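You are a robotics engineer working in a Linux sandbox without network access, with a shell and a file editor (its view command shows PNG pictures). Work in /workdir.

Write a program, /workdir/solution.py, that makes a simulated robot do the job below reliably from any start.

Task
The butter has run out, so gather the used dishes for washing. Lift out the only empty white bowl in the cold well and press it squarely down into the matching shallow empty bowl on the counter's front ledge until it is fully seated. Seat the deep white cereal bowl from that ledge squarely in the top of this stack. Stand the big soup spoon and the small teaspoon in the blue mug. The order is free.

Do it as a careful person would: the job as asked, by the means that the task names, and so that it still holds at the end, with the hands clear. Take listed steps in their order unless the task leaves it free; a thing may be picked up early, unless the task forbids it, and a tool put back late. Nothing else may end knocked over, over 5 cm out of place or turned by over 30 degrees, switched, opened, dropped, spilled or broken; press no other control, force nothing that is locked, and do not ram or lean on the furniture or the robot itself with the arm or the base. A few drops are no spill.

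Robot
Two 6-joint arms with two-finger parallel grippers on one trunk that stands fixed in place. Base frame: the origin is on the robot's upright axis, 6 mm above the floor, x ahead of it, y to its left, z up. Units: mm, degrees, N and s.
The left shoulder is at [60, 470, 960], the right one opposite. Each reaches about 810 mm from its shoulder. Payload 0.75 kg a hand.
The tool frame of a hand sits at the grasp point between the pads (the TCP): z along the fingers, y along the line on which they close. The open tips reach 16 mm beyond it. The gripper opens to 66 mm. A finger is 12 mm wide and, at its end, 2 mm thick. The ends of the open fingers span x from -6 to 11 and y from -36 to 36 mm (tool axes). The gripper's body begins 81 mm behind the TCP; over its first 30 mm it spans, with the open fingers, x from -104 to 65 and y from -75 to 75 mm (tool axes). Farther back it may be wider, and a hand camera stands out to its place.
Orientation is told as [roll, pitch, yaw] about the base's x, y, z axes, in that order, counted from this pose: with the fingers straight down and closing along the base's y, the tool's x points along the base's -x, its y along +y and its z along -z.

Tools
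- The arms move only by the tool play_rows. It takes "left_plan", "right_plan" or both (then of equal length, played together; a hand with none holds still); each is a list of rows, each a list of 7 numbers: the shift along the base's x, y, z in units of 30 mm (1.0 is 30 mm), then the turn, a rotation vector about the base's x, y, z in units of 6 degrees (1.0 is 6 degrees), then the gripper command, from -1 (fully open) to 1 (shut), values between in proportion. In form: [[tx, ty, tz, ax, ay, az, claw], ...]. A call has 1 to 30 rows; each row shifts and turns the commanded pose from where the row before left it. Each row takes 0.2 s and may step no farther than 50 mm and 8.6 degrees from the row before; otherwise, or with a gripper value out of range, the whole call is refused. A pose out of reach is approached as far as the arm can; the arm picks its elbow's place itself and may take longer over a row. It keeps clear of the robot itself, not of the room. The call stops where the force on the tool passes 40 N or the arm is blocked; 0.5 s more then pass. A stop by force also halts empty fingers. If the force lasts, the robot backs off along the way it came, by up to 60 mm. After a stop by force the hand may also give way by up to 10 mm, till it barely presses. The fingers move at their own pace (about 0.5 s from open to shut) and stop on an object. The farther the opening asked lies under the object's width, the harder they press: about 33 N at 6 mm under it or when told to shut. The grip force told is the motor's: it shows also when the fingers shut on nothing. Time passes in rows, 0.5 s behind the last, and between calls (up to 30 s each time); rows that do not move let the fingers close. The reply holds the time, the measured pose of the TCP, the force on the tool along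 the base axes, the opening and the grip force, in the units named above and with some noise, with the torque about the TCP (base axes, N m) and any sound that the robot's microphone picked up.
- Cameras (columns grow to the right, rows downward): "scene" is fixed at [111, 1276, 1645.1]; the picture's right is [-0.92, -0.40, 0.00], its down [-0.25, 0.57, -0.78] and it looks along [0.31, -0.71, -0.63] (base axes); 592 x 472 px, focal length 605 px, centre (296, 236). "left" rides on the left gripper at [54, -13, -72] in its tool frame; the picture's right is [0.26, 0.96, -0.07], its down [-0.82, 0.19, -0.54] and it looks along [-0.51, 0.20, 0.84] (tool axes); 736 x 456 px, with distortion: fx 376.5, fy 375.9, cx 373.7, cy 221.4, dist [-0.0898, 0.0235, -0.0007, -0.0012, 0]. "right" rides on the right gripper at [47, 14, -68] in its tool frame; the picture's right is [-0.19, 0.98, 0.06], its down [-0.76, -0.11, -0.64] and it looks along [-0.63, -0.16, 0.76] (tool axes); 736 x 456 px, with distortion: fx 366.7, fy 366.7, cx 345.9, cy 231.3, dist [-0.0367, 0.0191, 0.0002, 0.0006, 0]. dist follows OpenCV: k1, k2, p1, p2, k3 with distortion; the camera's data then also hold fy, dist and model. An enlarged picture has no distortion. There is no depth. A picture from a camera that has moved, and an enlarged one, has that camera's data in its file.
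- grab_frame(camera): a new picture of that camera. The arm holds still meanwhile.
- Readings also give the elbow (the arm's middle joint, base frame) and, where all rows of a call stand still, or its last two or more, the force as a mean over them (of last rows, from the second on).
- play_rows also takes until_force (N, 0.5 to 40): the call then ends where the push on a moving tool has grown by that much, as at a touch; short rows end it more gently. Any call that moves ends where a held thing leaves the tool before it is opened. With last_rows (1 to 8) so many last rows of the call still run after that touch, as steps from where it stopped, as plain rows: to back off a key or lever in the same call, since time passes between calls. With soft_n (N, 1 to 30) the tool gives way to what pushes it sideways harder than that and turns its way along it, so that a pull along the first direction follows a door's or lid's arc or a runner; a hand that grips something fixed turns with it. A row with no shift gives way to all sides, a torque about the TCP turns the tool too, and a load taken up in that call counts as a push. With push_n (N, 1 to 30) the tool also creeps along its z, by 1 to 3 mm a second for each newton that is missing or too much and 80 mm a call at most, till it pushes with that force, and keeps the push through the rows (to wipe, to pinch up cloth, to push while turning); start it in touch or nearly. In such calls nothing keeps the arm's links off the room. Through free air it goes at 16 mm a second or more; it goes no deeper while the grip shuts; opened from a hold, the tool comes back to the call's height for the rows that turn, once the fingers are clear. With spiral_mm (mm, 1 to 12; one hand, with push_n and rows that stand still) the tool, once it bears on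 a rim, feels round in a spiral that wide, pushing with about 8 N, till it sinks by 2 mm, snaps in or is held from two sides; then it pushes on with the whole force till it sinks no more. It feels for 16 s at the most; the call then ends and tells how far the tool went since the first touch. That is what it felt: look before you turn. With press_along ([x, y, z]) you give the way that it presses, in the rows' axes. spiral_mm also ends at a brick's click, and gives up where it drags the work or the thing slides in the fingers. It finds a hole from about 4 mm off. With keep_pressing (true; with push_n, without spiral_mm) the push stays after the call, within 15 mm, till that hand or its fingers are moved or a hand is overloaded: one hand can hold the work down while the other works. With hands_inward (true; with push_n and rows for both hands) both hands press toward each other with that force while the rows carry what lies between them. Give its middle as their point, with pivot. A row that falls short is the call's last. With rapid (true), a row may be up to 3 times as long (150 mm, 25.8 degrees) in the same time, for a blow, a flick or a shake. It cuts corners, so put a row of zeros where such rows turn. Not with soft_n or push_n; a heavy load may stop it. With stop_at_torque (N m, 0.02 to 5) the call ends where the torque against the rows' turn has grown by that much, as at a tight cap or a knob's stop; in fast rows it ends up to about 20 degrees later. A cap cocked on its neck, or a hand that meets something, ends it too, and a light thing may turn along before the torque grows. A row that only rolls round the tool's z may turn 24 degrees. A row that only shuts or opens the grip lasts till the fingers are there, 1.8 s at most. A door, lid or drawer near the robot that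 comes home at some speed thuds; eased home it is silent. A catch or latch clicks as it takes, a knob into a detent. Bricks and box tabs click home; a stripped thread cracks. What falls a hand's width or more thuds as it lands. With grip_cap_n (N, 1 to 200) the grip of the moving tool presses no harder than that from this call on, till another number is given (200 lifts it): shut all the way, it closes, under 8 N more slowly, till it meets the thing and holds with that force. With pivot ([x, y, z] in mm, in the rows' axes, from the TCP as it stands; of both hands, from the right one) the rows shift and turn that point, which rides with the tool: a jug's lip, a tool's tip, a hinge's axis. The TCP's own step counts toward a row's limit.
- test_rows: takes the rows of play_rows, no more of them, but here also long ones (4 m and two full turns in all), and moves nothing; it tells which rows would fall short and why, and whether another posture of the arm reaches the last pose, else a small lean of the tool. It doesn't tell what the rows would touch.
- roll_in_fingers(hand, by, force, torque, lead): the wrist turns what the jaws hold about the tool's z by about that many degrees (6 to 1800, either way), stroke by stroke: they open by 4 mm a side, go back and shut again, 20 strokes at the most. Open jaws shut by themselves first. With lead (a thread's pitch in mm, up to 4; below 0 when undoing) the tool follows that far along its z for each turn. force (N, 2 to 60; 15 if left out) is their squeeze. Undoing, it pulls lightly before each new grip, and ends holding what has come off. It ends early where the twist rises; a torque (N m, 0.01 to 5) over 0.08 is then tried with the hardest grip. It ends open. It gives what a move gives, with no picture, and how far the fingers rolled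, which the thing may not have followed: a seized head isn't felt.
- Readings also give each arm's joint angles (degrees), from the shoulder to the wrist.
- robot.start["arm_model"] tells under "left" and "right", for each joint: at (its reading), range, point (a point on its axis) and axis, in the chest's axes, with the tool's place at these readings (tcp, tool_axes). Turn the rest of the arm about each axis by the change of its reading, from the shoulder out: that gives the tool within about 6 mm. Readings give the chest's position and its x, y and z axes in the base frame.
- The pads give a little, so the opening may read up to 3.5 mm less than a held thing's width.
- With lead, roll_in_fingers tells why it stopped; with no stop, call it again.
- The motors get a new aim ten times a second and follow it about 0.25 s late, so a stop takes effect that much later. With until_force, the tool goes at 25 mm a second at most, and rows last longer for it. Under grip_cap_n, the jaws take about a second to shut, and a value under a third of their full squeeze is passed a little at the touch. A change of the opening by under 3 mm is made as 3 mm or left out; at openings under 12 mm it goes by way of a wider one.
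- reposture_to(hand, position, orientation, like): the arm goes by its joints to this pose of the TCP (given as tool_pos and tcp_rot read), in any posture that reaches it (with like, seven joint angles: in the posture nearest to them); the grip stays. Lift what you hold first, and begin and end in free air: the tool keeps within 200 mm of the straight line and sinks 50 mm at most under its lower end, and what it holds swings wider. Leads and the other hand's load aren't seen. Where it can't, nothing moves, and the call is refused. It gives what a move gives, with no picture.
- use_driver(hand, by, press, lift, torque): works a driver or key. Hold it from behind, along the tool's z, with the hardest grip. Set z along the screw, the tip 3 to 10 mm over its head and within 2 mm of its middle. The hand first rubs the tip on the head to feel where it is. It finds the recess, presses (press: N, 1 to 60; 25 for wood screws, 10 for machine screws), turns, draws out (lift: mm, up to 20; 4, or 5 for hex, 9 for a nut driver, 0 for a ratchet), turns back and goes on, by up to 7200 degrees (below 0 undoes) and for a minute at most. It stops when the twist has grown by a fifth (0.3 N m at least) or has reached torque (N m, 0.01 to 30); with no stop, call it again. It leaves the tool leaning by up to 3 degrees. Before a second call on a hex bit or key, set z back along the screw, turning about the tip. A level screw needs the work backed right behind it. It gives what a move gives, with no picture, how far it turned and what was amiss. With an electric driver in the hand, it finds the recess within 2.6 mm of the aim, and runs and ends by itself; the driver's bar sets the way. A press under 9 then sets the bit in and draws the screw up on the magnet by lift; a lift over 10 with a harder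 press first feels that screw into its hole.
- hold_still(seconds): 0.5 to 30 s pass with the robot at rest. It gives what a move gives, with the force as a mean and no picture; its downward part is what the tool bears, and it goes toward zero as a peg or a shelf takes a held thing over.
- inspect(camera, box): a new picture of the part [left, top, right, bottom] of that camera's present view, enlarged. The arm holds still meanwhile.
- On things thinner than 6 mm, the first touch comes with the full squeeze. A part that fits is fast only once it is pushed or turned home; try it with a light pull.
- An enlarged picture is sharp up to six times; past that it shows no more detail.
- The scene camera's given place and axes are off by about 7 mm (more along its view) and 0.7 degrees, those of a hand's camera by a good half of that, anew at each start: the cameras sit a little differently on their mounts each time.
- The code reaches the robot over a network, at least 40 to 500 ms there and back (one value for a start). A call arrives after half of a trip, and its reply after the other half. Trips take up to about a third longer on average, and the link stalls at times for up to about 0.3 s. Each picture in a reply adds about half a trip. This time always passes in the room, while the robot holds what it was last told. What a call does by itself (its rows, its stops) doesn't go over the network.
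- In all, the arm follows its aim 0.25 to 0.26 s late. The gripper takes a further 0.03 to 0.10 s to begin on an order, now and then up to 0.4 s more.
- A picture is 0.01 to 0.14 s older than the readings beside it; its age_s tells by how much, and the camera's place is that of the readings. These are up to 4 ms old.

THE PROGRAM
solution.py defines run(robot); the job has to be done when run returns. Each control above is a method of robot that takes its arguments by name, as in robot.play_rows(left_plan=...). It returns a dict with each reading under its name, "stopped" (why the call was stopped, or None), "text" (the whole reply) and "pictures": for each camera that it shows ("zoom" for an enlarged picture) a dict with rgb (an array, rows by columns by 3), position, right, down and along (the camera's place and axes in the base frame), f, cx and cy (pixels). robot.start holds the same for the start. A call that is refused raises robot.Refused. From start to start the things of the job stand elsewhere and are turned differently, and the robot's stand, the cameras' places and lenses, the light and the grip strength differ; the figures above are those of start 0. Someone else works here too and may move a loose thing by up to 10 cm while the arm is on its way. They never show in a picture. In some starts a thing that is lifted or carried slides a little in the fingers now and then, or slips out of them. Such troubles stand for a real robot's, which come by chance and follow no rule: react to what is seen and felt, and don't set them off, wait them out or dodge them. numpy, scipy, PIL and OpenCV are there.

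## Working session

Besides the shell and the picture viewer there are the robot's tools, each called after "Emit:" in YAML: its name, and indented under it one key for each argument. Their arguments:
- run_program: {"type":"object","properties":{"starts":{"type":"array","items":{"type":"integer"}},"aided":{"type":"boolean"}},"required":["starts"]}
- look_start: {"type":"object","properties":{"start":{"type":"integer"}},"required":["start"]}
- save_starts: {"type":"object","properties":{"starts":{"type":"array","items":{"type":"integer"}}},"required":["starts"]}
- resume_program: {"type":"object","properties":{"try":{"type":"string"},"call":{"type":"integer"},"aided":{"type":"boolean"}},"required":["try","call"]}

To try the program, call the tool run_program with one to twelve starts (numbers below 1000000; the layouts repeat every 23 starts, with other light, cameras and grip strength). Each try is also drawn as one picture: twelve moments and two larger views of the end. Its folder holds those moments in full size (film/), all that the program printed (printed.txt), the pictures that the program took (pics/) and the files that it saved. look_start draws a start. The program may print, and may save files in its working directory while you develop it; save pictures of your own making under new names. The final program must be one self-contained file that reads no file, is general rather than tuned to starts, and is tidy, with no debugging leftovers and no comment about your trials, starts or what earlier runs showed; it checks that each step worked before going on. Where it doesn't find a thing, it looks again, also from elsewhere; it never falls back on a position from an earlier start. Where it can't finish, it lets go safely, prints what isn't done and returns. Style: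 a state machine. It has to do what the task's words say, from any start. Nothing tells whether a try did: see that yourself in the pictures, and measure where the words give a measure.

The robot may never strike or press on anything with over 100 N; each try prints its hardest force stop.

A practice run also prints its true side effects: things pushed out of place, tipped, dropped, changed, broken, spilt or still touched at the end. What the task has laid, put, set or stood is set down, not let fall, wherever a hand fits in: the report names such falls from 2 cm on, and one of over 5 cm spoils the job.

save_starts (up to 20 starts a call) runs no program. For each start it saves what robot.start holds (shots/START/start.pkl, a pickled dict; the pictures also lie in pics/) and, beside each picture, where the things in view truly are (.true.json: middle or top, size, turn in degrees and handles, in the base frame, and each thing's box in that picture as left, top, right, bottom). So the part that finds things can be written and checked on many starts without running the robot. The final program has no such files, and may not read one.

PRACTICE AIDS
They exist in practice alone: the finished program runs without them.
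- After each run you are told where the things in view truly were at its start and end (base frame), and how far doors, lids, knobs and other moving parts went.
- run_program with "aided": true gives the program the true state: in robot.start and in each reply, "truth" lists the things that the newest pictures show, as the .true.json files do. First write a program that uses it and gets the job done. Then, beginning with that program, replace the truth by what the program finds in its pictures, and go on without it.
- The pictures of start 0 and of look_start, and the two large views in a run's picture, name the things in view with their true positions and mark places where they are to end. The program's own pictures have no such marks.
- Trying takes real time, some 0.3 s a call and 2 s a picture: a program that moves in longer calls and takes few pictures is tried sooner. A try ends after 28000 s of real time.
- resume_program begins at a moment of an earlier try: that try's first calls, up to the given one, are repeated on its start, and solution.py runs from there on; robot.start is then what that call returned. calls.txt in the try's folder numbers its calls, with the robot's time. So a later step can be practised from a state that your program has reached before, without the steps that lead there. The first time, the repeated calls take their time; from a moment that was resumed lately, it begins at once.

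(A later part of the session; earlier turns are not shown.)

```bash
cd /workdir && cat src/i_job.py
```

```text
# ------------------------------------------------------------------ the job

class Job:
    """The state machine. Each state is a method that returns the next one."""

    MOST_SETBACKS = 8
    LEVEL = 2.0  # a tilt that isn't worth correcting
    SQUARE = 3.5  # the most that a seated bowl may tilt

    def __init__(self, robot):
        self.room = room = Room(robot)
        self.troubles = (Setback, robot.Refused)
        self.todo = {room: self.look_round, room.butter: self.find_bowl, room.cereal: self.find_bowl,
                     **{spoon: self.find_spoon for spoon in room.spoons}}
        self.setbacks = dict.fromkeys(self.todo, 0)
        self.doubted, self.fallbacks, self.jolted = [], [], False
        self.item = self.arm = self.grasp = self.held = self.place = self.home = self.missing_at = None

    def run(self):
        state = self.choose
        while state:
            try:
                state = state()
            except self.troubles as trouble:
                print(f"Setback: {trouble}")
                state, self.missing_at = self.recover, getattr(trouble, "place", None)

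    def choose(self):
        """Goes on with the first thing that is left to do and not given up."""
        room = self.room
        for item, state in self.todo.items():
            waits = room in self.todo or (item is room.cereal and room.stack is room.base)
            if self.setbacks[item] < self.MOST_SETBACKS and (item is room or not waits):
                self.item, self.missing_at = item, self.missing_at if item is self.item else None
                return state
        return self.finish

    def done(self):
        del self.todo[self.item]
        return self.choose

    def doubt(self, place):
        """Turns back for a fresh look at the thing in work, unless one has already shown it in this place."""
        if all(norm(place - other) > 8 for other in self.doubted):
            self.doubted.append(place)
            raise Setback(f"the {self.item.name} is not seen where it was")

    def pick_up(self, points, heights, carry):
        """Shuts the fingers on the thing that these points lie on, lifts it and goes on to `carry`."""
        self.arm.grip(0)
        self.arm.load = self.held.apply(points)
        self.fallbacks = [carry, carry, self.put_back, self.put_down, self.finish]
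        self.arm.lift(heights)
        return carry

    def look_round(self):
        self.room.map_out()
        return self.done

    def find_bowl(self):
        """Looks where a bowl stands, and chooses the arm and the grasp."""
        room, bowl = self.room, self.item
        if not bowl.known:
            return self.find_fallen_bowl
        self.arm = arm = room.use(room.nearest_arm(bowl.rim, room.stack.rim))
        room.locate(bowl, arm)
        self.grasp = bowl_grasp(arm, bowl)
        if self.grasp.clearance < -5:
            raise Setback(f"the {bowl.name} can't be reached")
        return self.take_bowl

    def find_fallen_bowl(self):
        """Looks where a bowl has got to that has left the hand. It may have hit the stack, which is seated anew."""
        room, bowl = self.room, self.item
        lost = bowl.rim if self.missing_at is None else self.missing_at
        if not room.seek_fallen(bowl, lost):
            if norm(level(lost - room.stack.rim)) > 1.6 * bowl.shape.radius:
                raise Setback(f"the {bowl.name} is not found", lost)
            self.jolted = room.stack is not room.base
            return self.count_in_stack
        if room.stack is not room.base and not room.covers_stack(bowl):
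            self.todo = {room.stack: self.square_bowl, **self.todo}
        return self.choose

    def take_bowl(self):
        """Pinches the wall of a bowl, if a last look shows it still in its place."""
        room, arm, bowl, grasp = self.room, self.arm, self.item, self.grasp
        arm.opening = RIM_GAP
        arm.travel(arm.raised(grasp.pose, 150), 20)
        if not arm.lower(grasp.pose, (110, 75, 45)):
            raise Setback(f"the way down to the {bowl.name} is blocked")
        if not (room.stands_still(bowl, room.zoom(bowl.rim, 130)) or room.stands_still(bowl, room.shoot(arm.side))):
            self.doubt(bowl.rim)
        arm.lower(grasp.pose, (20, 6, 0))
        arm.ease_down(grasp.pose.p[2] + 3)
        if arm.pose.p[2] > grasp.pose.p[2] + 8:
            raise Setback(f"the fingers don't get over the {bowl.name}'s rim")
        self.held = grasp.held.shifted(arm.pose.local(grasp.pose.p) * [1, 0, 1])
        bowl.known, self.home = False, self.home if bowl.fallen else bowl.rim
        return self.pick_up(bowl.shape.skin, (25, 60, 120, 190) if bowl.height < 0 else (25, 50),
                            self.clear_stack if room.covers_stack(bowl) else self.carry_bowl)

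    def clear_stack(self):
        """Takes a bowl that has lain across the stack back to its place on the ledge."""
        place = placing_pose(self.room, self.arm, self.held, all_round(self.home), self.room.stack, 45)
        self.grasp = self.grasp._replace(pose=place.times(self.held.inverse()))
        return self.put_back

    def carry_bowl(self):
        """Brings a bowl over the stack, and looks how it hangs and where the stack is."""
        room, arm, bowl = self.room, self.arm, self.item
        for _ in range(4):
            seat = room.stack.rim + UP * bowl.shape.nesting
            self.place = placing_pose(room, arm, self.held, all_round(seat), room.stack, 80)
            tool = self.place.times(self.held.inverse())
            if not self.wedged:
                arm.travel(arm.raised(tool, 110), 20)
            if self.wedged:
                return self.regrip_bowl
            arm.lower(tool, (80, 62))
            held, seen = room.held_bowl(arm, bowl.shape, self.held)
            if held:
                self.held, arm.load = held, held.apply(bowl.shape.skin)
            if not seen:
                room.find_again(room.stack, arm)
            if norm(level(room.stack.rim - seat)) < 15:
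                return self.nest_bowl
        raise Setback(f"the {room.stack.name} doesn't stand still")

    @property
    def wedged(self):
        """Whether a bowl has swung down in the fingers, so that its wall holds them far apart."""
        return self.arm.gap > self.item.shape.bite / 2

    def regrip_bowl(self):
        """Squeezes a bowl that has swung down. If that doesn't right it, it goes back to be taken anew."""
        arm = self.arm
        arm.grip(0)
        if not self.wedged:
            return self.carry_bowl
        arm.load = arm.pose.local(arm.pose.times(self.held).apply(self.item.shape.skin) - UP * 40)
        return self.put_back

    def nest_bowl(self):
        """Lowers a bowl into the stack, as level as the arm can hold it, and lets go."""
        room, arm, bowl = self.room, self.arm, self.item
        seat = room.stack.rim + UP * bowl.shape.nesting
        hanging = Pose(seat, arm.pose.R @ self.held.R)
        places = (hanging.towards(Pose(seat, self.place.R), share) for share in (1, 0.7, 0.4))
        place = next((p for p in places if handiest(room, arm, self.held, [p], room.stack, 20, 0)[1]), hanging)
        tool = place.times(self.held.inverse()).shifted(UP * max(16 - bowl.shape.nesting, 1))
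        above = arm.pose.apply(self.held.p)[2] - seat[2]
        if not arm.lower(tool, [height for height in (45, 30, 18) if height < above] + [10]):
            raise Setback(f"the {bowl.name} doesn't go into the stack")
        arm.lower(tool, (4, 0))
        arm.let_go(10, 50)
        arm.lift((50,))
        return self.count_in_stack

    def count_in_stack(self):
        self.room.add_to_stack(self.item)
        self.todo[self.item] = self.square_bowl
        return self.square_bowl

    def square_bowl(self):
        """Eases down the high side of a bowl that sits askew."""
        room, bowl = self.room, self.item
        for share in (1, 0.7, 0.7):
            pose = room.top_of_stack(self.arm)
            if pose.tilt < self.LEVEL:
                break
            high = unit(np.cross(np.cross(pose.R[:, 2], UP), pose.R[:, 2])) * (bowl.shape.radius - 2)
            self.push_rim(pose.p, high, share * high[2])
        return self.rock_bowl if self.jolted else self.press_bowl

    def rock_bowl(self):
        """Rocks a bowl that has fallen into the stack, which settles the one that it has hit."""
        self.jolted = False
        for way in heading(np.array([0, 180, 90, 270])):
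            self.push_rim(self.item.rim, way * (self.item.shape.radius - 2), 2)
        return self.square_bowl

    def push_rim(self, middle, spoke, by):
        with self.fingers_over(middle + spoke, bearing(spoke) + np.array([0, 180])) as tool:
            self.arm.ease_down(tool.p[2] - by)

    def press_bowl(self):
        """Presses on the floor of a bowl, then checks that it is down in its seat and level."""
        room, arm, bowl = self.room, self.arm, self.item
        with self.fingers_over(bowl.rim - UP * bowl.shape.depth, range(0, 360, 10)) as tool:
            arm.press(18, 3)
            above_seat = arm.pose.p[2] - tool.p[2]
        if abs(above_seat) > 7:
            raise Setback(f"the {bowl.name} is not felt at the depth of its seat")
        if room.top_of_stack(arm).tilt > self.SQUARE:
            raise Setback(f"the {bowl.name} sits askew")
        return self.done

    @contextlib.contextmanager
    def fingers_over(self, point, yaws):
        """Holds the shut fingers just over a point of the stack; gives the tool's pose with them on it."""
        room, arm = self.room, self.arm
        tips = Pose(np.array([2.5, 0, TIP]), FINGERS_DOWN)
        lean = arm.within_reach(Pose(point + UP * 110, turn([0, 0, arm.bearing_to(point)]) @ FINGERS_DOWN)).R
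        lean = turn(1.3 * swing_between(-UP, lean[:, 2]))
        places = [Pose(point, lean @ turn([0, 0, yaw])) for yaw in yaws]
        tool = placing_pose(room, arm, tips, places, room.stack, 60).times(tips.inverse())
        clear = max(room.stack.rim[2] - point[2], 0) + 45
        arm.opening = 0
        arm.travel(arm.raised(tool, clear), 20)
        arm.lower(tool, (25, 12))
        yield tool
        arm.lift((30, clear))

    def find_spoon(self):
        """Looks where a spoon lies, and chooses the arm and the grasp."""
        room, spoon, near = self.room, self.item, self.missing_at
        spoon.backdrop = spoon.backdrop or room.mug_picture()
        if near is not None and norm(level(near - room.mug.rim)) < MUG_BORE:
            self.place = standing_poses(spoon.shape, room.mug, ways=[unit(level(self.arm.pose.p - near))])[0]
            return self.count_in_mug
        if not spoon.pose and not room.seek_spoons(spoon, near):
            if not spoon.hunches:
                raise Setback(f"the {spoon.name} is not found")
            spoon.pose = top_rated(spoon.hunches)
        arm = room.nearest_arm(spoon.pose.p)
        with contextlib.suppress(Setback):
            arm = spoon_plan(room, spoon)[0]
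        self.arm = room.use(arm)
        room.locate_spoon(spoon, arm)
        taker, self.grasp, self.place = spoon_plan(room, spoon, arm)
        if taker is not arm:
            raise Setback(f"the {spoon.name} lies better for the other arm")
        return self.take_spoon

    def take_spoon(self):
        """Pinches the handle of a spoon, if a last look shows it still in its place."""
        room, arm, spoon, self.held = self.room, self.arm, self.item, self.grasp.held
        arm.opening = HANDLE_GAP
        arm.travel(arm.raised(self.grasp.pose, 110), 20)
        if not arm.lower(self.grasp.pose, (75, 45)):
            raise Setback(f"the way down to the {spoon.name} is blocked")
        if not room.sight_handle(spoon, room.shoot(arm.side)):
            self.doubt(spoon.pose.p)
        arm.lower(spoon.pose.times(self.held.inverse()), (25, 12, 6))
        arm.press(3, 1.6)
        spoon.pose = None
        return self.pick_up(spoon.shape.outline[::3], (20, 45), self.shift_spoon if self.place else self.view_spoon)

    def shift_spoon(self):
        """Lays a spoon where an arm can pinch it the right way for the mug."""
        arm, tool = self.arm, self.place.times(self.held.inverse())
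        arm.travel(arm.raised(tool, 45), 20)
        arm.set_down(tool)
        self.item.pose, self.missing_at = self.place, None
        self.setbacks[self.item] += 0.5
        return self.choose

    def view_spoon(self):
        """Turns a spoon head down near the mug, and looks how it hangs in the fingers."""
        room, arm, shape, held = self.room, self.arm, self.item.shape, self.grasp.held
        tool = pose_in_mug(room, arm, shape, held).times(held.inverse())
        poses = showing_poses(room, arm, arm.raised(tool, OVER_MUG + 60))
        pictures, tools = [], []
        for pose in poses:
            arm.travel(pose, 20)
            pictures.append(room.zoom((poses[0].p + poses[1].p) / 2 - UP * 25, 150))
            tools.append(arm.pose)
        self.held = hanging_spoon(pictures, tools, shape, held) or held
        arm.load = self.held.apply(shape.outline[::3])
        return self.carry_spoon

    def carry_spoon(self):
        """Brings a spoon over the mug, and looks where the mug is."""
        room, arm, spoon, mug = self.room, self.arm, self.item, self.room.mug
        for _ in range(4):
            rim = mug.rim
            self.place = pose_in_mug(room, arm, spoon.shape, self.held)
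            tool = self.place.times(self.held.inverse())
            if clear_of_rim(tool, mug).p[2] > tool.p[2] + 20:
                raise Setback(f"the {spoon.name} is held too near its head to reach the mug's floor")
            arm.travel(arm.raised(tool, OVER_MUG + 60), 20)
            arm.lower(tool, (OVER_MUG + 25, OVER_MUG + 5))
            if not room.observe(room.zoom(rim + UP * 30, 170), [mug]):
                room.find_again(mug, arm)
            self.place = self.place.shifted(mug.rim - rim)
            if norm(mug.rim - rim) < 10:
                return self.stand_spoon
        raise Setback("the mug doesn't stand still")

    def stand_spoon(self):
        """Lowers a spoon into the mug, working it past one that is already there."""
        room, arm, spoon = self.room, self.arm, self.item
        if not arm.lower(self.place.times(self.held.inverse()), (MUG_DEPTH + 8, 78, 60)):
            raise Setback(f"the {spoon.name} doesn't go into the mug")
        rim = room.mug.rim
        room.observe(room.zoom(rim, 170), [room.mug])
        if norm(room.mug.rim - rim) > 15:
            raise Setback("the mug has been moved")
        free, ahead = room.free_side_of_mug(), unit(level(self.place.R[:, 2]))
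        onward = ahead if free @ ahead > -0.3 else -0.7 * ahead
        for step, near_enough in ((0, 12), (7, 16), (14, 25), (-14, 25), (14, 42)):
            self.place = standing_poses(spoon.shape, room.mug, 8 * free + step * onward, ways=[-ahead])[0]
            tool = clear_of_rim(self.place.times(self.held.inverse()), room.mug)
            arm.lower(tool, (40, 24, 11, 4, 0))
            if arm.pose.p[2] - tool.p[2] < near_enough:
                break
        else:
            raise Setback(f"the {spoon.name} doesn't get down to the mug's floor")
        arm.let_go(16, 60, 20)
        arm.lift((50,))
        return self.count_in_mug

    def count_in_mug(self):
        self.item.pose, self.item.in_mug = self.place, True
        self.todo[self.item] = self.check_spoon
        return self.check_spoon

    def check_spoon(self):
        """Makes sure that a spoon stands in the mug: it is seen there, or else nowhere on the ledge."""
        room, spoon = self.room, self.item
        if room.sight_in_mug(spoon):
            return self.done
        room.locate(room.mug, room.use(self.arm))
        lying = Spoon(spoon.name, spoon.shape)
        if room.seek_spoons(lying, room.mug.rim):
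            spoon.pose, spoon.in_mug, self.todo[spoon] = lying.pose, False, self.find_spoon
            raise Setback(f"the {spoon.name} has missed the mug")
        print(f"The {spoon.name} is not clearly seen in the mug, but lies nowhere else.")
        return self.done

    def recover(self):
        """Gets the hand clear. If it still holds something, it tries twice more and then puts it back."""
        self.setbacks[self.item] += 1
        arm = self.arm
        if arm and len(arm.load):
            self.missing_at = arm.pose.apply(self.held.p)
        with contextlib.suppress(*self.troubles):
            while arm and arm.lowest < self.room.survey.counter + 105 and arm.lift((50,)) > 10:
                pass
        return self.fallbacks.pop(0) if arm and len(arm.load) else self.choose

    def put_back(self):
        arm, tool = self.arm, self.grasp.pose
        arm.travel(arm.raised(tool, 45 if tool.p[2] > self.room.survey.counter else 190), 20)
        arm.set_down(tool)
        self.missing_at = tool.p
        return self.recover

    def put_down(self):
        arm = self.arm
        arm.set_down(arm.pose.shifted(UP * (self.room.survey.counter - arm.lowest)))
        return self.recover

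    def finish(self):
        for arm in self.room.arms.values():
            with contextlib.suppress(*self.troubles):
                self.room.park(arm)
        left = [item.name for item in self.todo if item is not self.room]
        print("Not done: " + ", ".join(left) if left else "All done.")


def run(robot):
    """Does the job, and prints whether all of it is done."""
    Job(robot).run()
```

```bash
cd /workdir && cat src/f_arm.py; sed -n 1,60p src/c_vessels.py
```

```text
# ------------------------------------------------------------------ one arm

FULL_GAP = 66.0
TIP = 16.0
NO_LOAD = np.zeros((0, 3))


class Setback(Exception):
    """A step did not work out. If a thing has gone missing, `place` is where it was last."""

    def __init__(self, why, place=None):
        super().__init__(why)
        self.place = place


def balls(xs, ys, zs, radius):
    return [[*point, radius] for point in itertools.product(xs, ys, zs)]


def placed(some_balls, pose):
    return np.column_stack([pose.apply(some_balls[:, :3]), some_balls[:, 3]])


# Balls (x, y, z, radius) that fill the gripper without its fingers: rail, plate, motor and bracket.
GRIPPER = np.array(balls([-6, 6], np.linspace(-65, 65, 9), [-87], 13) + balls([-25, 25], [-15, 15], [-95], 9)
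                   + balls([-28, -3], [0], [-114], 21) + balls([-58], [0], [-122], 16)
                   + balls([-97], [-10, 10], [-112], 17) + balls([-78], [-10, 10], [-120], 16))
# The same for the link behind it, which does not roll with the tool.
WRIST = np.array(balls([0], [-14, 14], [-150, -175, -200], 20) + balls([-24], [0], [-150], 21))


class Arm:
    """Moves one arm between true poses. `obstacles(side)` gives what is in its way, by name."""

    def __init__(self, robot, side, survey, obstacles):
        self.robot, self.side, self.survey, self.obstacles = robot, side, survey, obstacles
        self.kinematics = survey.kinematics[side]
        self.opening = FULL_GAP
        self.lead = np.zeros(6)  # which way each motor is pulling against its friction, from -1 to 1
        self.load = NO_LOAD  # points all over what the fingers hold, in the tool frame
        self.read(robot.start)
        lens = Picture(robot.start["pictures"][side], side, self.told, self.told_joints, FULL_GAP)
        self.mount = self.told.inverse().times(lens.told)
        self.gripper = np.vstack([GRIPPER, [*self.mount.apply([0, 0, -9]), 13]])

    def read(self, reply):
        turned = Rotation.from_euler("xyz", reply[f"{self.side}_tcp_rot"], degrees=True).as_matrix()
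        self.told = Pose(np.array(reply[f"{self.side}_tool_pos"], float), turned @ FINGERS_DOWN)
        self.told_joints = self.kinematics.joints(reply[f"{self.side}_joint angles"])
        self.force = np.array(reply[f"{self.side}_force"], float)
        self.gap = reply[f"{self.side}_finger_gap"]

    @property
    def pose(self):
        return self.survey.correction(self.side, self.told_joints).times(self.told)

    @property
    def lowest(self):
        """The height of the lowest point of the fingertips and their load."""
        return self.pose.apply([UP * TIP, *self.load])[:, 2].min()

    def joints_at(self, pose):
        """The joint readings at which the tool truly has this pose."""
        errors = self.survey.value
        return self.kinematics.inverse(pose.shifted(-errors[self.side, "shoulder"])) - errors[self.side, "joints"]

    def pose_at(self, joints):
        return self.survey.correction(self.side, joints).times(self.kinematics.forward(joints))

    def slack(self, *poses):
        return min(self.kinematics.slack(self.joints_at(pose)) for pose in poses)

    def bearing_to(self, point):
        return bearing(point - self.kinematics.shoulder)

    def distance_to(self, point):
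        return norm(level(point - self.kinematics.shoulder))

    def body(self, pose):
        """Balls that fill the gripper, the wrist and the forearm."""
        _, elbow, wrist = self.kinematics.chain(self.kinematics.inverse(pose))
        hinge = unit(np.cross(wrist - elbow, pose.R[:, 2]))
        frame = Pose(pose.p, np.column_stack([np.cross(hinge, pose.R[:, 2]), hinge, pose.R[:, 2]]))
        forearm = np.column_stack([np.linspace(elbow, wrist, 13)[:-1], np.full(12, 27)])
        return np.vstack([placed(self.gripper, pose), placed(WRIST, frame), forearm])

    def clearance(self, poses, obstacles, gap=None, touching=()):
        """Least distance to the obstacles, for each pose. Fingers and load may meet those in `touching`."""
        fingers = finger_sections(self.gap if gap is None else gap, 7).reshape(-1, 3)
        held = np.pad(np.vstack([fingers, self.load]), ((0, 0), (0, 1)))
        parts = np.array([np.vstack([placed(held, pose), self.body(pose)]) for pose in poses])
        least = np.full(len(poses), np.inf)
        for name, thing in obstacles.items():
            gaps = thing.distance(parts[..., :3]) - parts[..., 3]
            least = np.minimum(least, gaps[:, len(held) if name in touching else 0:].min(1))
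        return least

    def aim(self, joints):
        """The pose to command so that the soft joints come to rest at these readings."""
        reach = self.distance_to(self.kinematics.chain(joints)[2]) / 600
        sag = np.array([0, 2.0 * reach - 0.3, 0.3, 0, 0, 0])
        friction = np.array([0.12, 0.4 + 0.6 * reach, 0.3, 0.2, 0.2, 0.2])
        return self.kinematics.forward(joints + self.lead * friction - sag)

    def send(self, steps, **options):
        """Plays rows of shifts and turns. Returns why it stopped, or None."""
        rows = [[*map(float, np.divide(step, [30, 30, 30, 6, 6, 6])), 1 - 2 * self.opening / FULL_GAP]
                for step in steps]
        for first in range(0, len(rows), 30):
            reply = self.robot.play_rows(**{f"{self.side}_plan": rows[first:first + 30]}, **options)
            self.read(reply)
            if reply["stopped"]:
                self.lead = np.array([0, 1, 1, 0, 0, 0])
            if len(self.load) and self.gap < 0.8:
                lost, self.load = self.pose.apply(self.load), NO_LOAD
                raise Setback(f"the {self.side} hand has lost its hold", lost[lost[:, 2].argmin()])
            if reply["stopped"]:
                return reply["stopped"]
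        return None

    def play(self, poses, rest=0, **options):
        """Goes through these poses, then stands for `rest` rows. Returns why it stopped, or None."""
        steps, joints = [], self.kinematics.inverse(self.told)
        before = self.aim(joints)
        for wanted in map(self.joints_at, poses):
            self.lead = np.clip(self.lead + (wanted - joints) / 0.3, -1, 1)
            pose = self.aim(wanted)
            shift, spin = pose.p - before.p, turn_vector(pose.R @ before.R.T)
            count = int(max(norm(shift) / 45, norm(spin) / 8, abs(wanted[2] - joints[2]) / 7)) + 1
            steps += [np.append(shift, spin) / count] * count
            joints, before = wanted, pose
        return self.send(steps + [np.zeros(6)] * rest, **options)

    def grip(self, opening):
        self.opening = opening
        self.play([], rest=3)

    def line(self, goal, step):
        """Goes straight to a pose, by `step` a row. Returns why it stopped, or None."""
        start = self.pose
        count = int(max(norm(goal.p - start.p), 4 * norm(turn_vector(goal.R @ start.R.T))) / step) + 1
        return self.play([start.towards(goal, (k + 1) / count) for k in range(count)])

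    def lower(self, goal, heights):
        """Comes down over a pose in stages. If something holds the tool up, it eases off and returns False."""
        for height in heights:
            pushed = 0
            for _ in range(2):
                stopped = self.line(self.raised(goal, height), 20)
                short = self.pose.p[2] - goal.p[2] - height
                if short < 0.1 * height + 5:
                    break
                pushed = 0 if stopped else pushed + short
            else:
                self.send([[0, 0, pushed / 4, 0, 0, 0]] * 4)
                return False
        return True

    def ease_down(self, height):
        """Sinks to a height in steps too short to overshoot it, unless something bears the tool before."""
        for _ in range(int(self.pose.p[2] - height + 25) // 2):
            if self.pose.p[2] > height + 1:
                self.send([[0, 0, -2, 0, 0, 0]])

    def press(self, force, seconds):
        """Creeps straight down until the tool bears on something with that force."""
        return self.play([], rest=round(seconds / 0.2), push_n=force, press_along=[0, 0, -1])

    def hop(self):
        """Bends a stretched elbow by an upward and a downward stroke, which leave the tool a little higher.

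        If it bends while the shoulder rises, their frictions add up to a force reading that stops the arm.
        """
        joints = self.told_joints
        if joints[2] < self.kinematics.crank + 45:
            up = [(-0.6, -1)] + [(-1.7, -0.4)] * 5 + [(-1, -0.1), (-0.5, 0.2)]
            down = [(0.5, 1)] + [(0.35, 3.5)] * 4
            self.play([self.pose_at(joints + [0, shoulder, elbow, 0, -elbow, 0])
                       for shoulder, elbow in np.cumsum(up + down, 0)])

    def lift(self, heights):
        """Rises in stages. Returns how far it got."""
        start = self.pose
        for height in heights:
            for _ in range(4):
                if self.pose.p[2] > start.p[2] + height - 8 or not self.line(self.raised(start, height), 12):
                    break
                self.hop()
        return self.pose.p[2] - start.p[2]

    def let_go(self, wider, back, up=0):
        """Opens the fingers a little and draws them back along themselves."""
        self.load = NO_LOAD
        self.grip(min(self.gap + wider, FULL_GAP))
        self.line(self.pose.shifted(UP * up - self.pose.R[:, 2] * back), 6)

    def set_down(self, goal):
        """Lowers the load from right over a pose until something bears it, and lets go."""
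        self.lower(goal, [*np.arange(25, self.pose.p[2] - goal.p[2] - 10, 30)[::-1], 12, 6])
        self.press(3, 1.6)
        self.let_go(16, 40)

    def route(self, goal, margin):
        """Poses on the lowest way to goal that keeps `margin` from things, or None."""
        start, obstacles = self.pose, self.obstacles(self.side)
        first, last = self.joints_at(start), self.joints_at(goal)
        count = int(max(np.abs(last - first).max() / 6, norm(goal.p - start.p) / 22)) + 2
        shares = np.linspace(0, 1, count)
        swing = [self.pose_at(first + share * (last - first)) for share in shares]
        straight = [Pose(start.p + share * (goal.p - start.p), pose.R) for share, pose in zip(shares, swing)]
        at_ends = np.minimum(self.clearance([start, goal], obstacles) - 5, margin)
        for lift, way in itertools.product((0, 20, 45, 75, 110, 160, 220), (straight, swing)):
            ramp = np.arange(0, lift, 20)
            poses = ([self.raised(start, by) for by in ramp] + [self.raised(pose, lift) for pose in way]
                     + [self.raised(goal, by) for by in ramp[::-1]])
            joints = np.array([self.joints_at(pose) for pose in poses])
            gained = 3 * (len(ramp) + np.arange(count))
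            across = np.clip(np.minimum(at_ends[0] + gained, at_ends[1] + gained[::-1]), 5, margin)
            wanted = np.concatenate([np.full(len(ramp), at_ends[0]), across, np.full(len(ramp), at_ends[1])])
            if (self.slack(*poses) > min(self.slack(start, goal), 3) - 2
                    and np.abs(np.diff(joints, axis=0)).max() < 25
                    and (self.clearance(poses, obstacles) >= wanted).all()):
                return poses[1:]
        return None

    def within_reach(self, pose, slack=3.0):
        """A pose with the fingers tipped outward as far as it takes to leave the joints that much slack."""
        across = heading(self.bearing_to(pose.p) - 90)
        for tip in range(0, 50, 2):
            tipped = Pose(pose.p, turn(across * tip) @ pose.R)
            if self.slack(tipped) >= slack - 1e-6:
                break
        return tipped

    def raised(self, pose, by):
        return self.within_reach(pose.shifted(UP * by), min(self.slack(pose), 3))

    def aside(self, sight):
        """A pose near the present one in which the arm and its load are out of a line of sight."""
        pose, obstacles = self.pose, self.obstacles(self.side)
        inward = -heading(self.bearing_to(pose.p))
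        poses = [swung(self.raised(pose.shifted(inward * back), up), self.kinematics.shoulder, UP * swing)
                 for back, up, swing in itertools.product((0, 60, 120), (20, 70), range(-24, 25, 6))]
        poses = [p for p in poses if self.slack(p) > 3 and self.clearance([p], obstacles)[0] > 20]
        return max(poses + [pose], key=lambda p: min(self.clearance([p], {"": sight})[0], 110) - norm(p.p - pose.p) / 9)

    def view_of(self, target, distance, yaw=0.0, outward=10.0, leftward=0.0, margin=45.0):
        """The safe pose nearest to the one asked for that has target in the clear part of the picture."""
        obstacles, facing = self.obstacles(self.side), turn([0, 0, self.bearing_to(target)])
        above_fingers = FINGERS_DOWN @ self.mount.R @ [0, -0.25, 1]
        aim = turn(swing_between(above_fingers, -UP)) @ FINGERS_DOWN
        changes = np.array(list(itertools.product((0, -35, 35, 70, 120), (0, -25, 25, -50, 50, -90, 90),
                                                  range(-30, 51, 10), (0, -15, 15))))
        for change in changes[np.argsort(norm(changes / [40, 25, 10, 15]))]:
            far, spin, out, left = change + [distance, yaw, outward, leftward]
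            sight = facing @ turn([left, -out, 0])
            R = sight @ turn([0, 0, spin]) @ aim
            pose = Pose(target + sight[:, 2] * far - R @ self.mount.p, R)
            if self.slack(pose) > 7 and self.clearance([pose], obstacles)[0] > margin:
                return pose
        raise Setback(f"the {self.side} camera can't be brought over there")

    def travel(self, goal, margin=30.0):
        """Goes round things to a pose. The joints' friction alone can stop it, so it goes on while it gains."""
        stops = []
        while len(stops) < 12 and sum(norm(stop - self.pose.p) < 6 for stop in stops) < 3:
            poses = self.route(goal, margin) or self.route(goal, margin / 2)
            if not poses:
                raise Setback(f"no clear way for the {self.side} arm")
            if not self.play(poses, rest=1) and norm(self.pose.p - goal.p) < 35:
                return
            stops.append(self.pose.p)
            self.hop()
        raise Setback(f"the {self.side} arm is stopped on its way")


# ------------------------------------------------------------------ bowls and mug in pictures

AROUND = heading(np.arange(0, 360, 3.0))
SWINGS = np.vstack([ZERO, 7 * AROUND[::20], 15 * AROUND[::12], 24 * AROUND[::8]])


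class Vessel:
    """The shape of something round. Its place is the middle of its rim."""

    def __init__(self, radius, height, lip, wall=(), depth=0.0, slant=0.0, bite=0.0, nesting=0.0):
        self.radius, self.height, self.depth = radius, height, depth
        self.slant = slant  # of the wall just under the rim
        self.bite = bite  # how far the fingertips should reach past the rim
        self.nesting = nesting  # how far its rim stands over that of a shallow bowl in which it is seated
        bend = np.radians(np.linspace(-60, 170, 24))
        rings = [np.column_stack([radius - lip + lip * np.cos(bend), lip * np.sin(bend) - lip])]
        if wall:
            levels = np.linspace(-height, -2 * lip, len(wall) + 1)
            z = np.linspace(levels[0], levels[-1], 25)
            rings.append(np.column_stack([PchipInterpolator(levels, [*wall, radius - 0.6 * lip])(z), z]))
        self.profile = np.vstack(rings)
        radii = [*(wall or [radius]), radius]
        self.skin = np.vstack([AROUND[::5] * r + UP * z
                               for r, z in zip(radii, np.linspace(-height, 0, len(radii)))])

    def nested_in(self, lower):
        """The shape of the stack that it makes when seated in another."""
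        stack = copy.copy(self)
        stack.height = lower.height + self.nesting
        stack.profile = np.vstack([self.profile, lower.profile - [0, self.nesting]])
        stack.skin = np.vstack([self.skin, lower.skin - UP * self.nesting])
        return stack

    def outline(self, pose, eye):
        """Points of the outline as seen from `eye`, and their outward normals."""
        eye = pose.local(eye)
        r, z = self.profile.T
        slope = np.arctan2(r - (AROUND @ eye)[:, None], eye[2] - z)
        ring, slope = slope.argmax(1), slope.max(1)[:, None]
        points = AROUND * r[ring, None] + UP * z[ring, None]
        return pose.apply(points), (AROUND * np.cos(slope) + UP * np.sin(slope)) @ pose.R.T


SHALLOW = Vessel(75.8, 49.5, 2.8, (31, 48.2, 58.5, 66.3), 43.5, 26, 19, 8)
DEEP = Vessel(75.0, 68.5, 1.0, (34, 49.9, 63.8, 71.5), 61.0, 19, 26, 25)
MUG = Vessel(39.0, 95.0, 0.5)

# A vessel as one picture shows it. `support` is the share of the seen outline that has an edge on it,
# `seen` the share in view; the misfit of a small change d (shift, tilt) is `gain @ d - rest`.
Fit = namedtuple("Fit", "pose support seen gain rest")


def edge_offsets(picture, points, normals, reach, pixel):
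    """For each outline point: how far out the clearest edge lies, its strength, and if it is seen."""
    step = max(pixel / 2, reach / 24)
    offsets = np.arange(-int(reach / step) - 2, int(reach / step) + 3) * step
    lines = points[:, None] + normals[:, None] * offsets[:, None]
    along = unit(np.roll(points, 1, 0) - np.roll(points, -1, 0))[:, None]
    tone = np.mean([picture.sample(picture.tone, lines + along * s) for s in (-1.2, 0, 1.2)], 0)
    strength = norm(gaussian_filter1d(tone, 1.3, axis=1, order=1, mode="nearest"))
```

```bash
cd /workdir && cat src/z_dev.py; cat build.sh; ls dev | tr '\n' ' '; cat dev/brief.sh
```

```text
import pickle, time, traceback
np.set_printoptions(precision=1, suppress=True, linewidth=220)
def log(*a):
    with open('log.txt','a') as f: print(*a,file=f)
TN={'shallow bowl':'spare bowl','blue mug':'mug'}
class Dev: T={}; fresh={}; calls=0; job=None; n=0; t=0
def note_truth(r):
    Dev.fresh={}
    for t in r.get('truth') or []:
        if 'centre' in t and 'size' in t:
            if t['name']=='mug' and t['size'][2]!=95: continue
            if t['name']=='mug' and 'cereal bowl' in Dev.T and norm(np.subtract(t['centre'],Dev.T.get('spare bowl',Dev.T['cereal bowl'])['centre']))>(480 if 'spare bowl' in Dev.T else 680): continue
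            old=Dev.T.get(t['name']); Dev.T[t['name']]=Dev.fresh[t['name']]=t
            if old and t['name'] in ('mug','spare bowl','butter bowl','cereal bowl','teaspoon','soup spoon') and (norm(np.subtract(t['centre'],old['centre']))>1.9 or abs(t['tilt']-old['tilt'])>1):
                log('  TRUE',t['name'],t['centre'],'moved',np.subtract(t['centre'],old['centre']),'yaw',t['yaw'],'tilt',t['tilt'],'z',t['foot_top_z'])
def rim_of(n):
    t=Dev.T[n]; f=np.array([*t['centre'][:2],t['foot_top_z'][1]])
    if n=='mug': f-=18.4*heading(t['yaw'])
    return f
class Spy:
    def __init__(s,robot): s.r=robot; s.start=robot.start; s.Refused=robot.Refused; note_truth(robot.start); note_truth(robot.start)
    def __getattr__(s,k):
        def f(**kw):
            r=getattr(s.r,k)(**kw); Dev.calls+=1; Dev.t=r.get('time',Dev.t)
            if r.get('pictures'): note_truth(r)
            if r.get('stopped') and 'passed its limit' not in r['stopped']: log('  STOPPED',r['stopped'][:250])
            for l in r.get('text','').split('\n'):
                if 'sound' in l or 'heard' in l: log('  SOUND',l[:200])
            return r
        return f
_play=Arm.play
def play(self,poses,rest=0,**o):
    r='SLIP'
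    try:
        r=_play(self,poses,rest,**o); return r
    finally: log('     play',Dev.calls,self.side[0],len(poses),o or '','at',self.pose.p,'err',(self.pose.p-poses[-1].p) if len(poses) else '',turn_vector(self.pose.R@poses[-1].R.T) if len(poses) else '','F',self.force,'bend',round(self.told_joints[2]-self.kinematics.crank),'gap',self.gap,(r or '').replace('(the readings are from after the stop); the commanded pose is now the measured one','').replace('the force on the tool passed its limit','FORCE'))
Arm.play=play
def wrap(cls,name,after):
    f=getattr(cls,name)
    def g(self,*a,**k):
        r=f(self,*a,**k); after(self,r,*a); return r
    setattr(cls,name,g)
def keep(pic,tag,**extra):
    d=dict(pic.__dict__); d.update(pose=tuple(pic.pose),told=tuple(pic.told),tool=pic.tool and tuple(pic.tool),rgb=pic.rgb.astype(np.uint8),tone=None,soft=None,free=pic.free.astype(np.uint8))
    j=Dev.job; room=j.room
    pickle.dump(dict(pic=d,T=dict(Dev.T),tool=j.arm and tuple(j.arm.pose),held=j.held and tuple(j.held),item=getattr(j.item,'name',''),rims={x.name:x.rim for x in room.known},counter=room.counter and tuple(room.counter),handle=room.handle,spoons={s.name:(tuple(s.pose),s.in_mug) for s in room.spoons if s.pose},**extra),open(f'k{Dev.calls:03d}_{tag}.pkl','wb'))
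def held_err(tag):
    j=Dev.job; n=getattr(j.item,'name','')
    if n in Dev.fresh and j.arm and len(j.arm.load):
        P=j.arm.pose.times(j.held); t=Dev.fresh[n]; c=P.apply([0,0,t['size'][2]/2*(1 if 'spoon' in n else -1)])
        log('  HELD',tag,n,'err',c-t['centre'],'in tool',(c-t['centre'])@j.arm.pose.R,'tilt',round(angle_between(P.R[:,2],UP),1),t['tilt'])
def shot(self,pic,*a): keep(pic,Dev.state+'_'+pic.camera[0]); held_err('pic')
wrap(Room,'shoot',shot)
wrap(Room,'sight',lambda s,f,dish,pic,*a: f and log('    sight',pic.camera,dish.name,f'{f.support:.2f} {f.seen:.2f}',f.pose.p-dish.rim,turn_vector(f.pose.R)[:2]))
def still(s,r,dish,pic):
    f=fit_vessel(s.unhidden(dish,pic),dish.shape,dish.pose,7,(3,3,2),.5); log('  still',pic.camera,r,f and f'{f.support:.2f} {f.seen:.2f} {f.pose.p-dish.rim}')
wrap(Room,'stands_still',still)
wrap(Room,'spot_food',lambda s,r,pic: log('  food',[(d.top-s.butter.rim)@np.array([s.counter.inward,s.counter.along]).T for d in s.others.values()],'wall',round(s.counter.beyond_edge(s.butter.rim))))
def spoon_err(sp):
    if sp.name not in Dev.T or not sp.pose: return ''
    t=Dev.T[sp.name]; return f"{sp.name} err {-sp.pose.local(t['centre'])+[0,0,t['size'][2]/2]} yaw {(bearing(sp.pose.R[:,0])-t['yaw']+180)%360-180:.1f}"
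wrap(Room,'spot_spoons',lambda s,r,*a: log('  spoons',*[spoon_err(x) or x.name for x in r]))
wrap(Room,'sight_handle',lambda s,r,sp,pic: log('  handle',r,spoon_err(sp)))
_si=spoons_in
def spoons_in(*a):
    r=_si(*a); log('    quality',a[1].length,[round(float(f.quality),2) for f in sorted(r,key=lambda f:-f.quality)[:3]]); return r
_rh=risen_handle
def risen_handle(pic,bg,sh,poses):
    r=_rh(pic,bg,sh,poses); im=np.repeat((pic.changes_since(bg)*255).astype(np.uint8)[...,None],3,2)
    if r:
        for u in pic.project(r.apply([sh.handle_point(k) for k in range(0,int(sh.length-85),6)])): cv2.circle(im,np.rint(u).astype(int).tolist(),1,(0,0,255),-1)
    cv2.imwrite(f'risen{Dev.calls}.png',np.hstack([pic.rgb[...,::-1].astype(np.uint8),im])); return r
_sl=hanging_spoon
_tr=top_rated
def top_rated(p):
    p=list(p); Dev.top=max([x[0] for x in p if x[1] is not None],default=0); return _tr(p)
def hanging_spoon(pics,tools,sh,held):
    r=_sl(pics,tools,sh,held); t=Dev.fresh.get(Dev.job.item.name); P=r and tools[1].times(r)
    log('  slid',f'{Dev.top:.2f} side {abs(tools[1].R[:,1]@unit(level(tools[1].p-pics[1].pose.p))):.2f}',r and f'along {held.local(UP*10)[0]-r.local(UP*10)[0]:.0f} pitch {turn_vector(held.R.T@r.R)[1]:.0f}',r and t and f"ERR {P.local(t['centre'])[0]:.0f} {P.tilt-t['tilt']:.0f}")
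    im=np.repeat((pics[1].changes_since(pics[0])*255).astype(np.uint8)[...,None],3,2)
    for tool in tools:
        for u in pics[1].project(tool.times(r or held).apply(sh.outline)): cv2.circle(im,np.rint(u).astype(int).tolist(),0,(0,0,255),-1)
    cv2.imwrite(f'hang{Dev.calls}.png',np.hstack([pics[1].rgb[...,::-1].astype(np.uint8),im]))
    return r
wrap(Room,'sight_in_mug',lambda s,r,sp: log('  in mug',r,spoon_err(sp)))
wrap(Room,'held_bowl',lambda s,r,arm,sh,held: log('  held_bowl',r[0] and (r[0].p-held.p,round(angle_between(r[0].R[:,2],held.R[:,2]),1)),'stack seen',r[1]))
wrap(Room,'top_of_stack',lambda s,r,arm: log('  top tilt',np.degrees(r.R[:2,2]),'true',Dev.T.get(s.stack.name,{}).get('tilt')))
wrap(Arm,'press',lambda s,r,f,t: f>10 and log('  pressed',f,'at',round(s.pose.apply([2.5,0,16])[2]-Dev.job.item.rim[2]+Dev.job.item.shape.depth,1)))
wrap(Arm,'ease_down',lambda s,r,z: log('  eased',round(s.pose.p[2]-z,1),s.force))
wrap(Room,'seek_fallen',lambda s,r,b,a: log('  FALLEN',r,b.rim,round(b.pose.tilt,1),Dev.T.get(b.name)))
wrap(Room,'find_again',lambda s,r,b,a: log('  AGAIN',b.name))
def report(room):
    log('  ERR',*[f'{d.name[:4]}{d.place[1]} {d.rim-rim_of(TN.get(d.name,d.name))}'+(f' FALLEN centre {d.pose.apply([0,0,-d.shape.height/2])} tilt {d.pose.tilt:.0f}' if d.fallen else '') for d in room.known if TN.get(d.name,d.name) in Dev.T],'counter',round(room.survey.counter,1))
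def state_logger(name):
    f=getattr(Job,name)
    def g(self):
        Dev.state=name; log('STATE',name,getattr(self.item,'name',''),'call',Dev.calls,'t',Dev.t,'cpu',round(time.process_time()))
        try: r=f(self)
        except Exception as e:
            log('SETBACK',repr(e)); raise
        if name in ('look_round','find_bowl','find_spoon','carry_bowl','carry_spoon'): report(self.room); held_err('end')
        if name.startswith('find') and self.grasp:
            g_=self.grasp; log('  GRASP',self.arm.side,f'{g_.score:.0f} clear {g_.clearance:.0f}',g_.pose.p,'fingers',g_.held.R[2],'q',self.arm.joints_at(g_.pose),'turns',turn_vector(g_.pose.times(g_.held).R)[:2],'relay',self.place.p if name=='find_spoon' and self.place else None)
        return r
    setattr(Job,name,g)
for n in list(vars(Job)):
    if n.endswith(('_bowl','_spoon','_round')) or n in ('recover','finish','put_back','put_down'): state_logger(n)
def run(robot):
    Dev.job=Job(Spy(robot))
    if SKIP_BOWLS: del Dev.job.todo[Dev.job.room.butter],Dev.job.todo[Dev.job.room.cereal]
    if ONLY_BUTTER:
        for k in (Dev.job.room.cereal,*Dev.job.room.spoons): del Dev.job.todo[k]
    Dev.job.run()
ONLY_BUTTER=False
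SKIP_BOWLS=False
FAULTS={}
def faulty(name):
    f=getattr(Job,name)
    def g(self):
        key=(name,self.item.name)
        if FAULTS.get(key,0)>0:
            FAULTS[key]-=1; log('SETBACK injected',key); raise Setback('injected')
        return f(self)
    setattr(Job,name,g)
for n in ('nest_bowl','stand_spoon'): faulty(n)

#!/bin/bash
cd /workdir; if [ "$1" = final ]; then cat src/[a-y]_*.py > solution.py; else cat src/[a-z]_*.py > solution.py; fi; python -m pyflakes solution.py 2>/dev/null || python -m py_compile solution.py; wc -l solution.py
_sol.py arrive.py brief.sh cal_all.pkl cams.py cereal.py core0.py drop.sh ed.py exp1.py exp2.py exp_base.py fake.py fallen2.py fallen3.py fit0.py fit1.py fit2.py gaps.py heldfit.py hop_geo.py last_experiment.py lg.sh lib.py lifts.sh lint.py mont.py rows.pkl s128.py show.py slid.py slid2.py slid3.py slidpairs.pkl slips.py spoon_cands stops.py summ.py summ2.py t1.py t10.py t11.py t12.py t13.py t14.py t15.py t16.py t17.py t18.py t19.py t2.py t20.py t21.py t22.py t23.py t3.py t30.py t31.py t32.py t33.py t34.py t35.py t36.py t37.py t4.py t40.py t41.py t42.py t43.py t44.pkl t44.py t5.py t6.py t7.py t8.py t9.py util.py views.pkl views2.pkl welldepth.py x1.py x2.py x_head.py z_dev_009.py z_dev_drops.py.txt z_dev_drops2.py.txt z_grasp1.py #!/bin/bash
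for d in "$@"; do echo "== $d"; grep -e SETBACK -e "GRASP" -e held_bowl -e "top tilt" -e pressed -e eased -e " slid" -e FALLEN -e AGAIN -e "in mug" -e SLIP -e "TRUE mug" -e "TRUE spare" -e "still" -e SOUND -e "HELD pic .*bowl" -e "l 0  at.*gap [1-9]\.[0-9] " -e "r 0  at.*gap [1-9]\.[0-9] " /workdir/runs/$d/log.txt | sed -E 's/ +play.*gap/ gap/; s/ fingers.*turns/ turns/; s/array|np.float64|relay None//g; s/err \[[^]]*\] in tool//; s/ +/ /g' | sed -E "s/HELD pic [a-z]* bowl//; s/stack seen True//; s/TRUE spare bowl [^m]*/base /; s/ z \[.*//" | grep -v "still scene True" | cut -c1-110 | awk '/GRASP|SETBACK/{printf "\n"} {printf "%s;", $0} END{print ""}'; done
```

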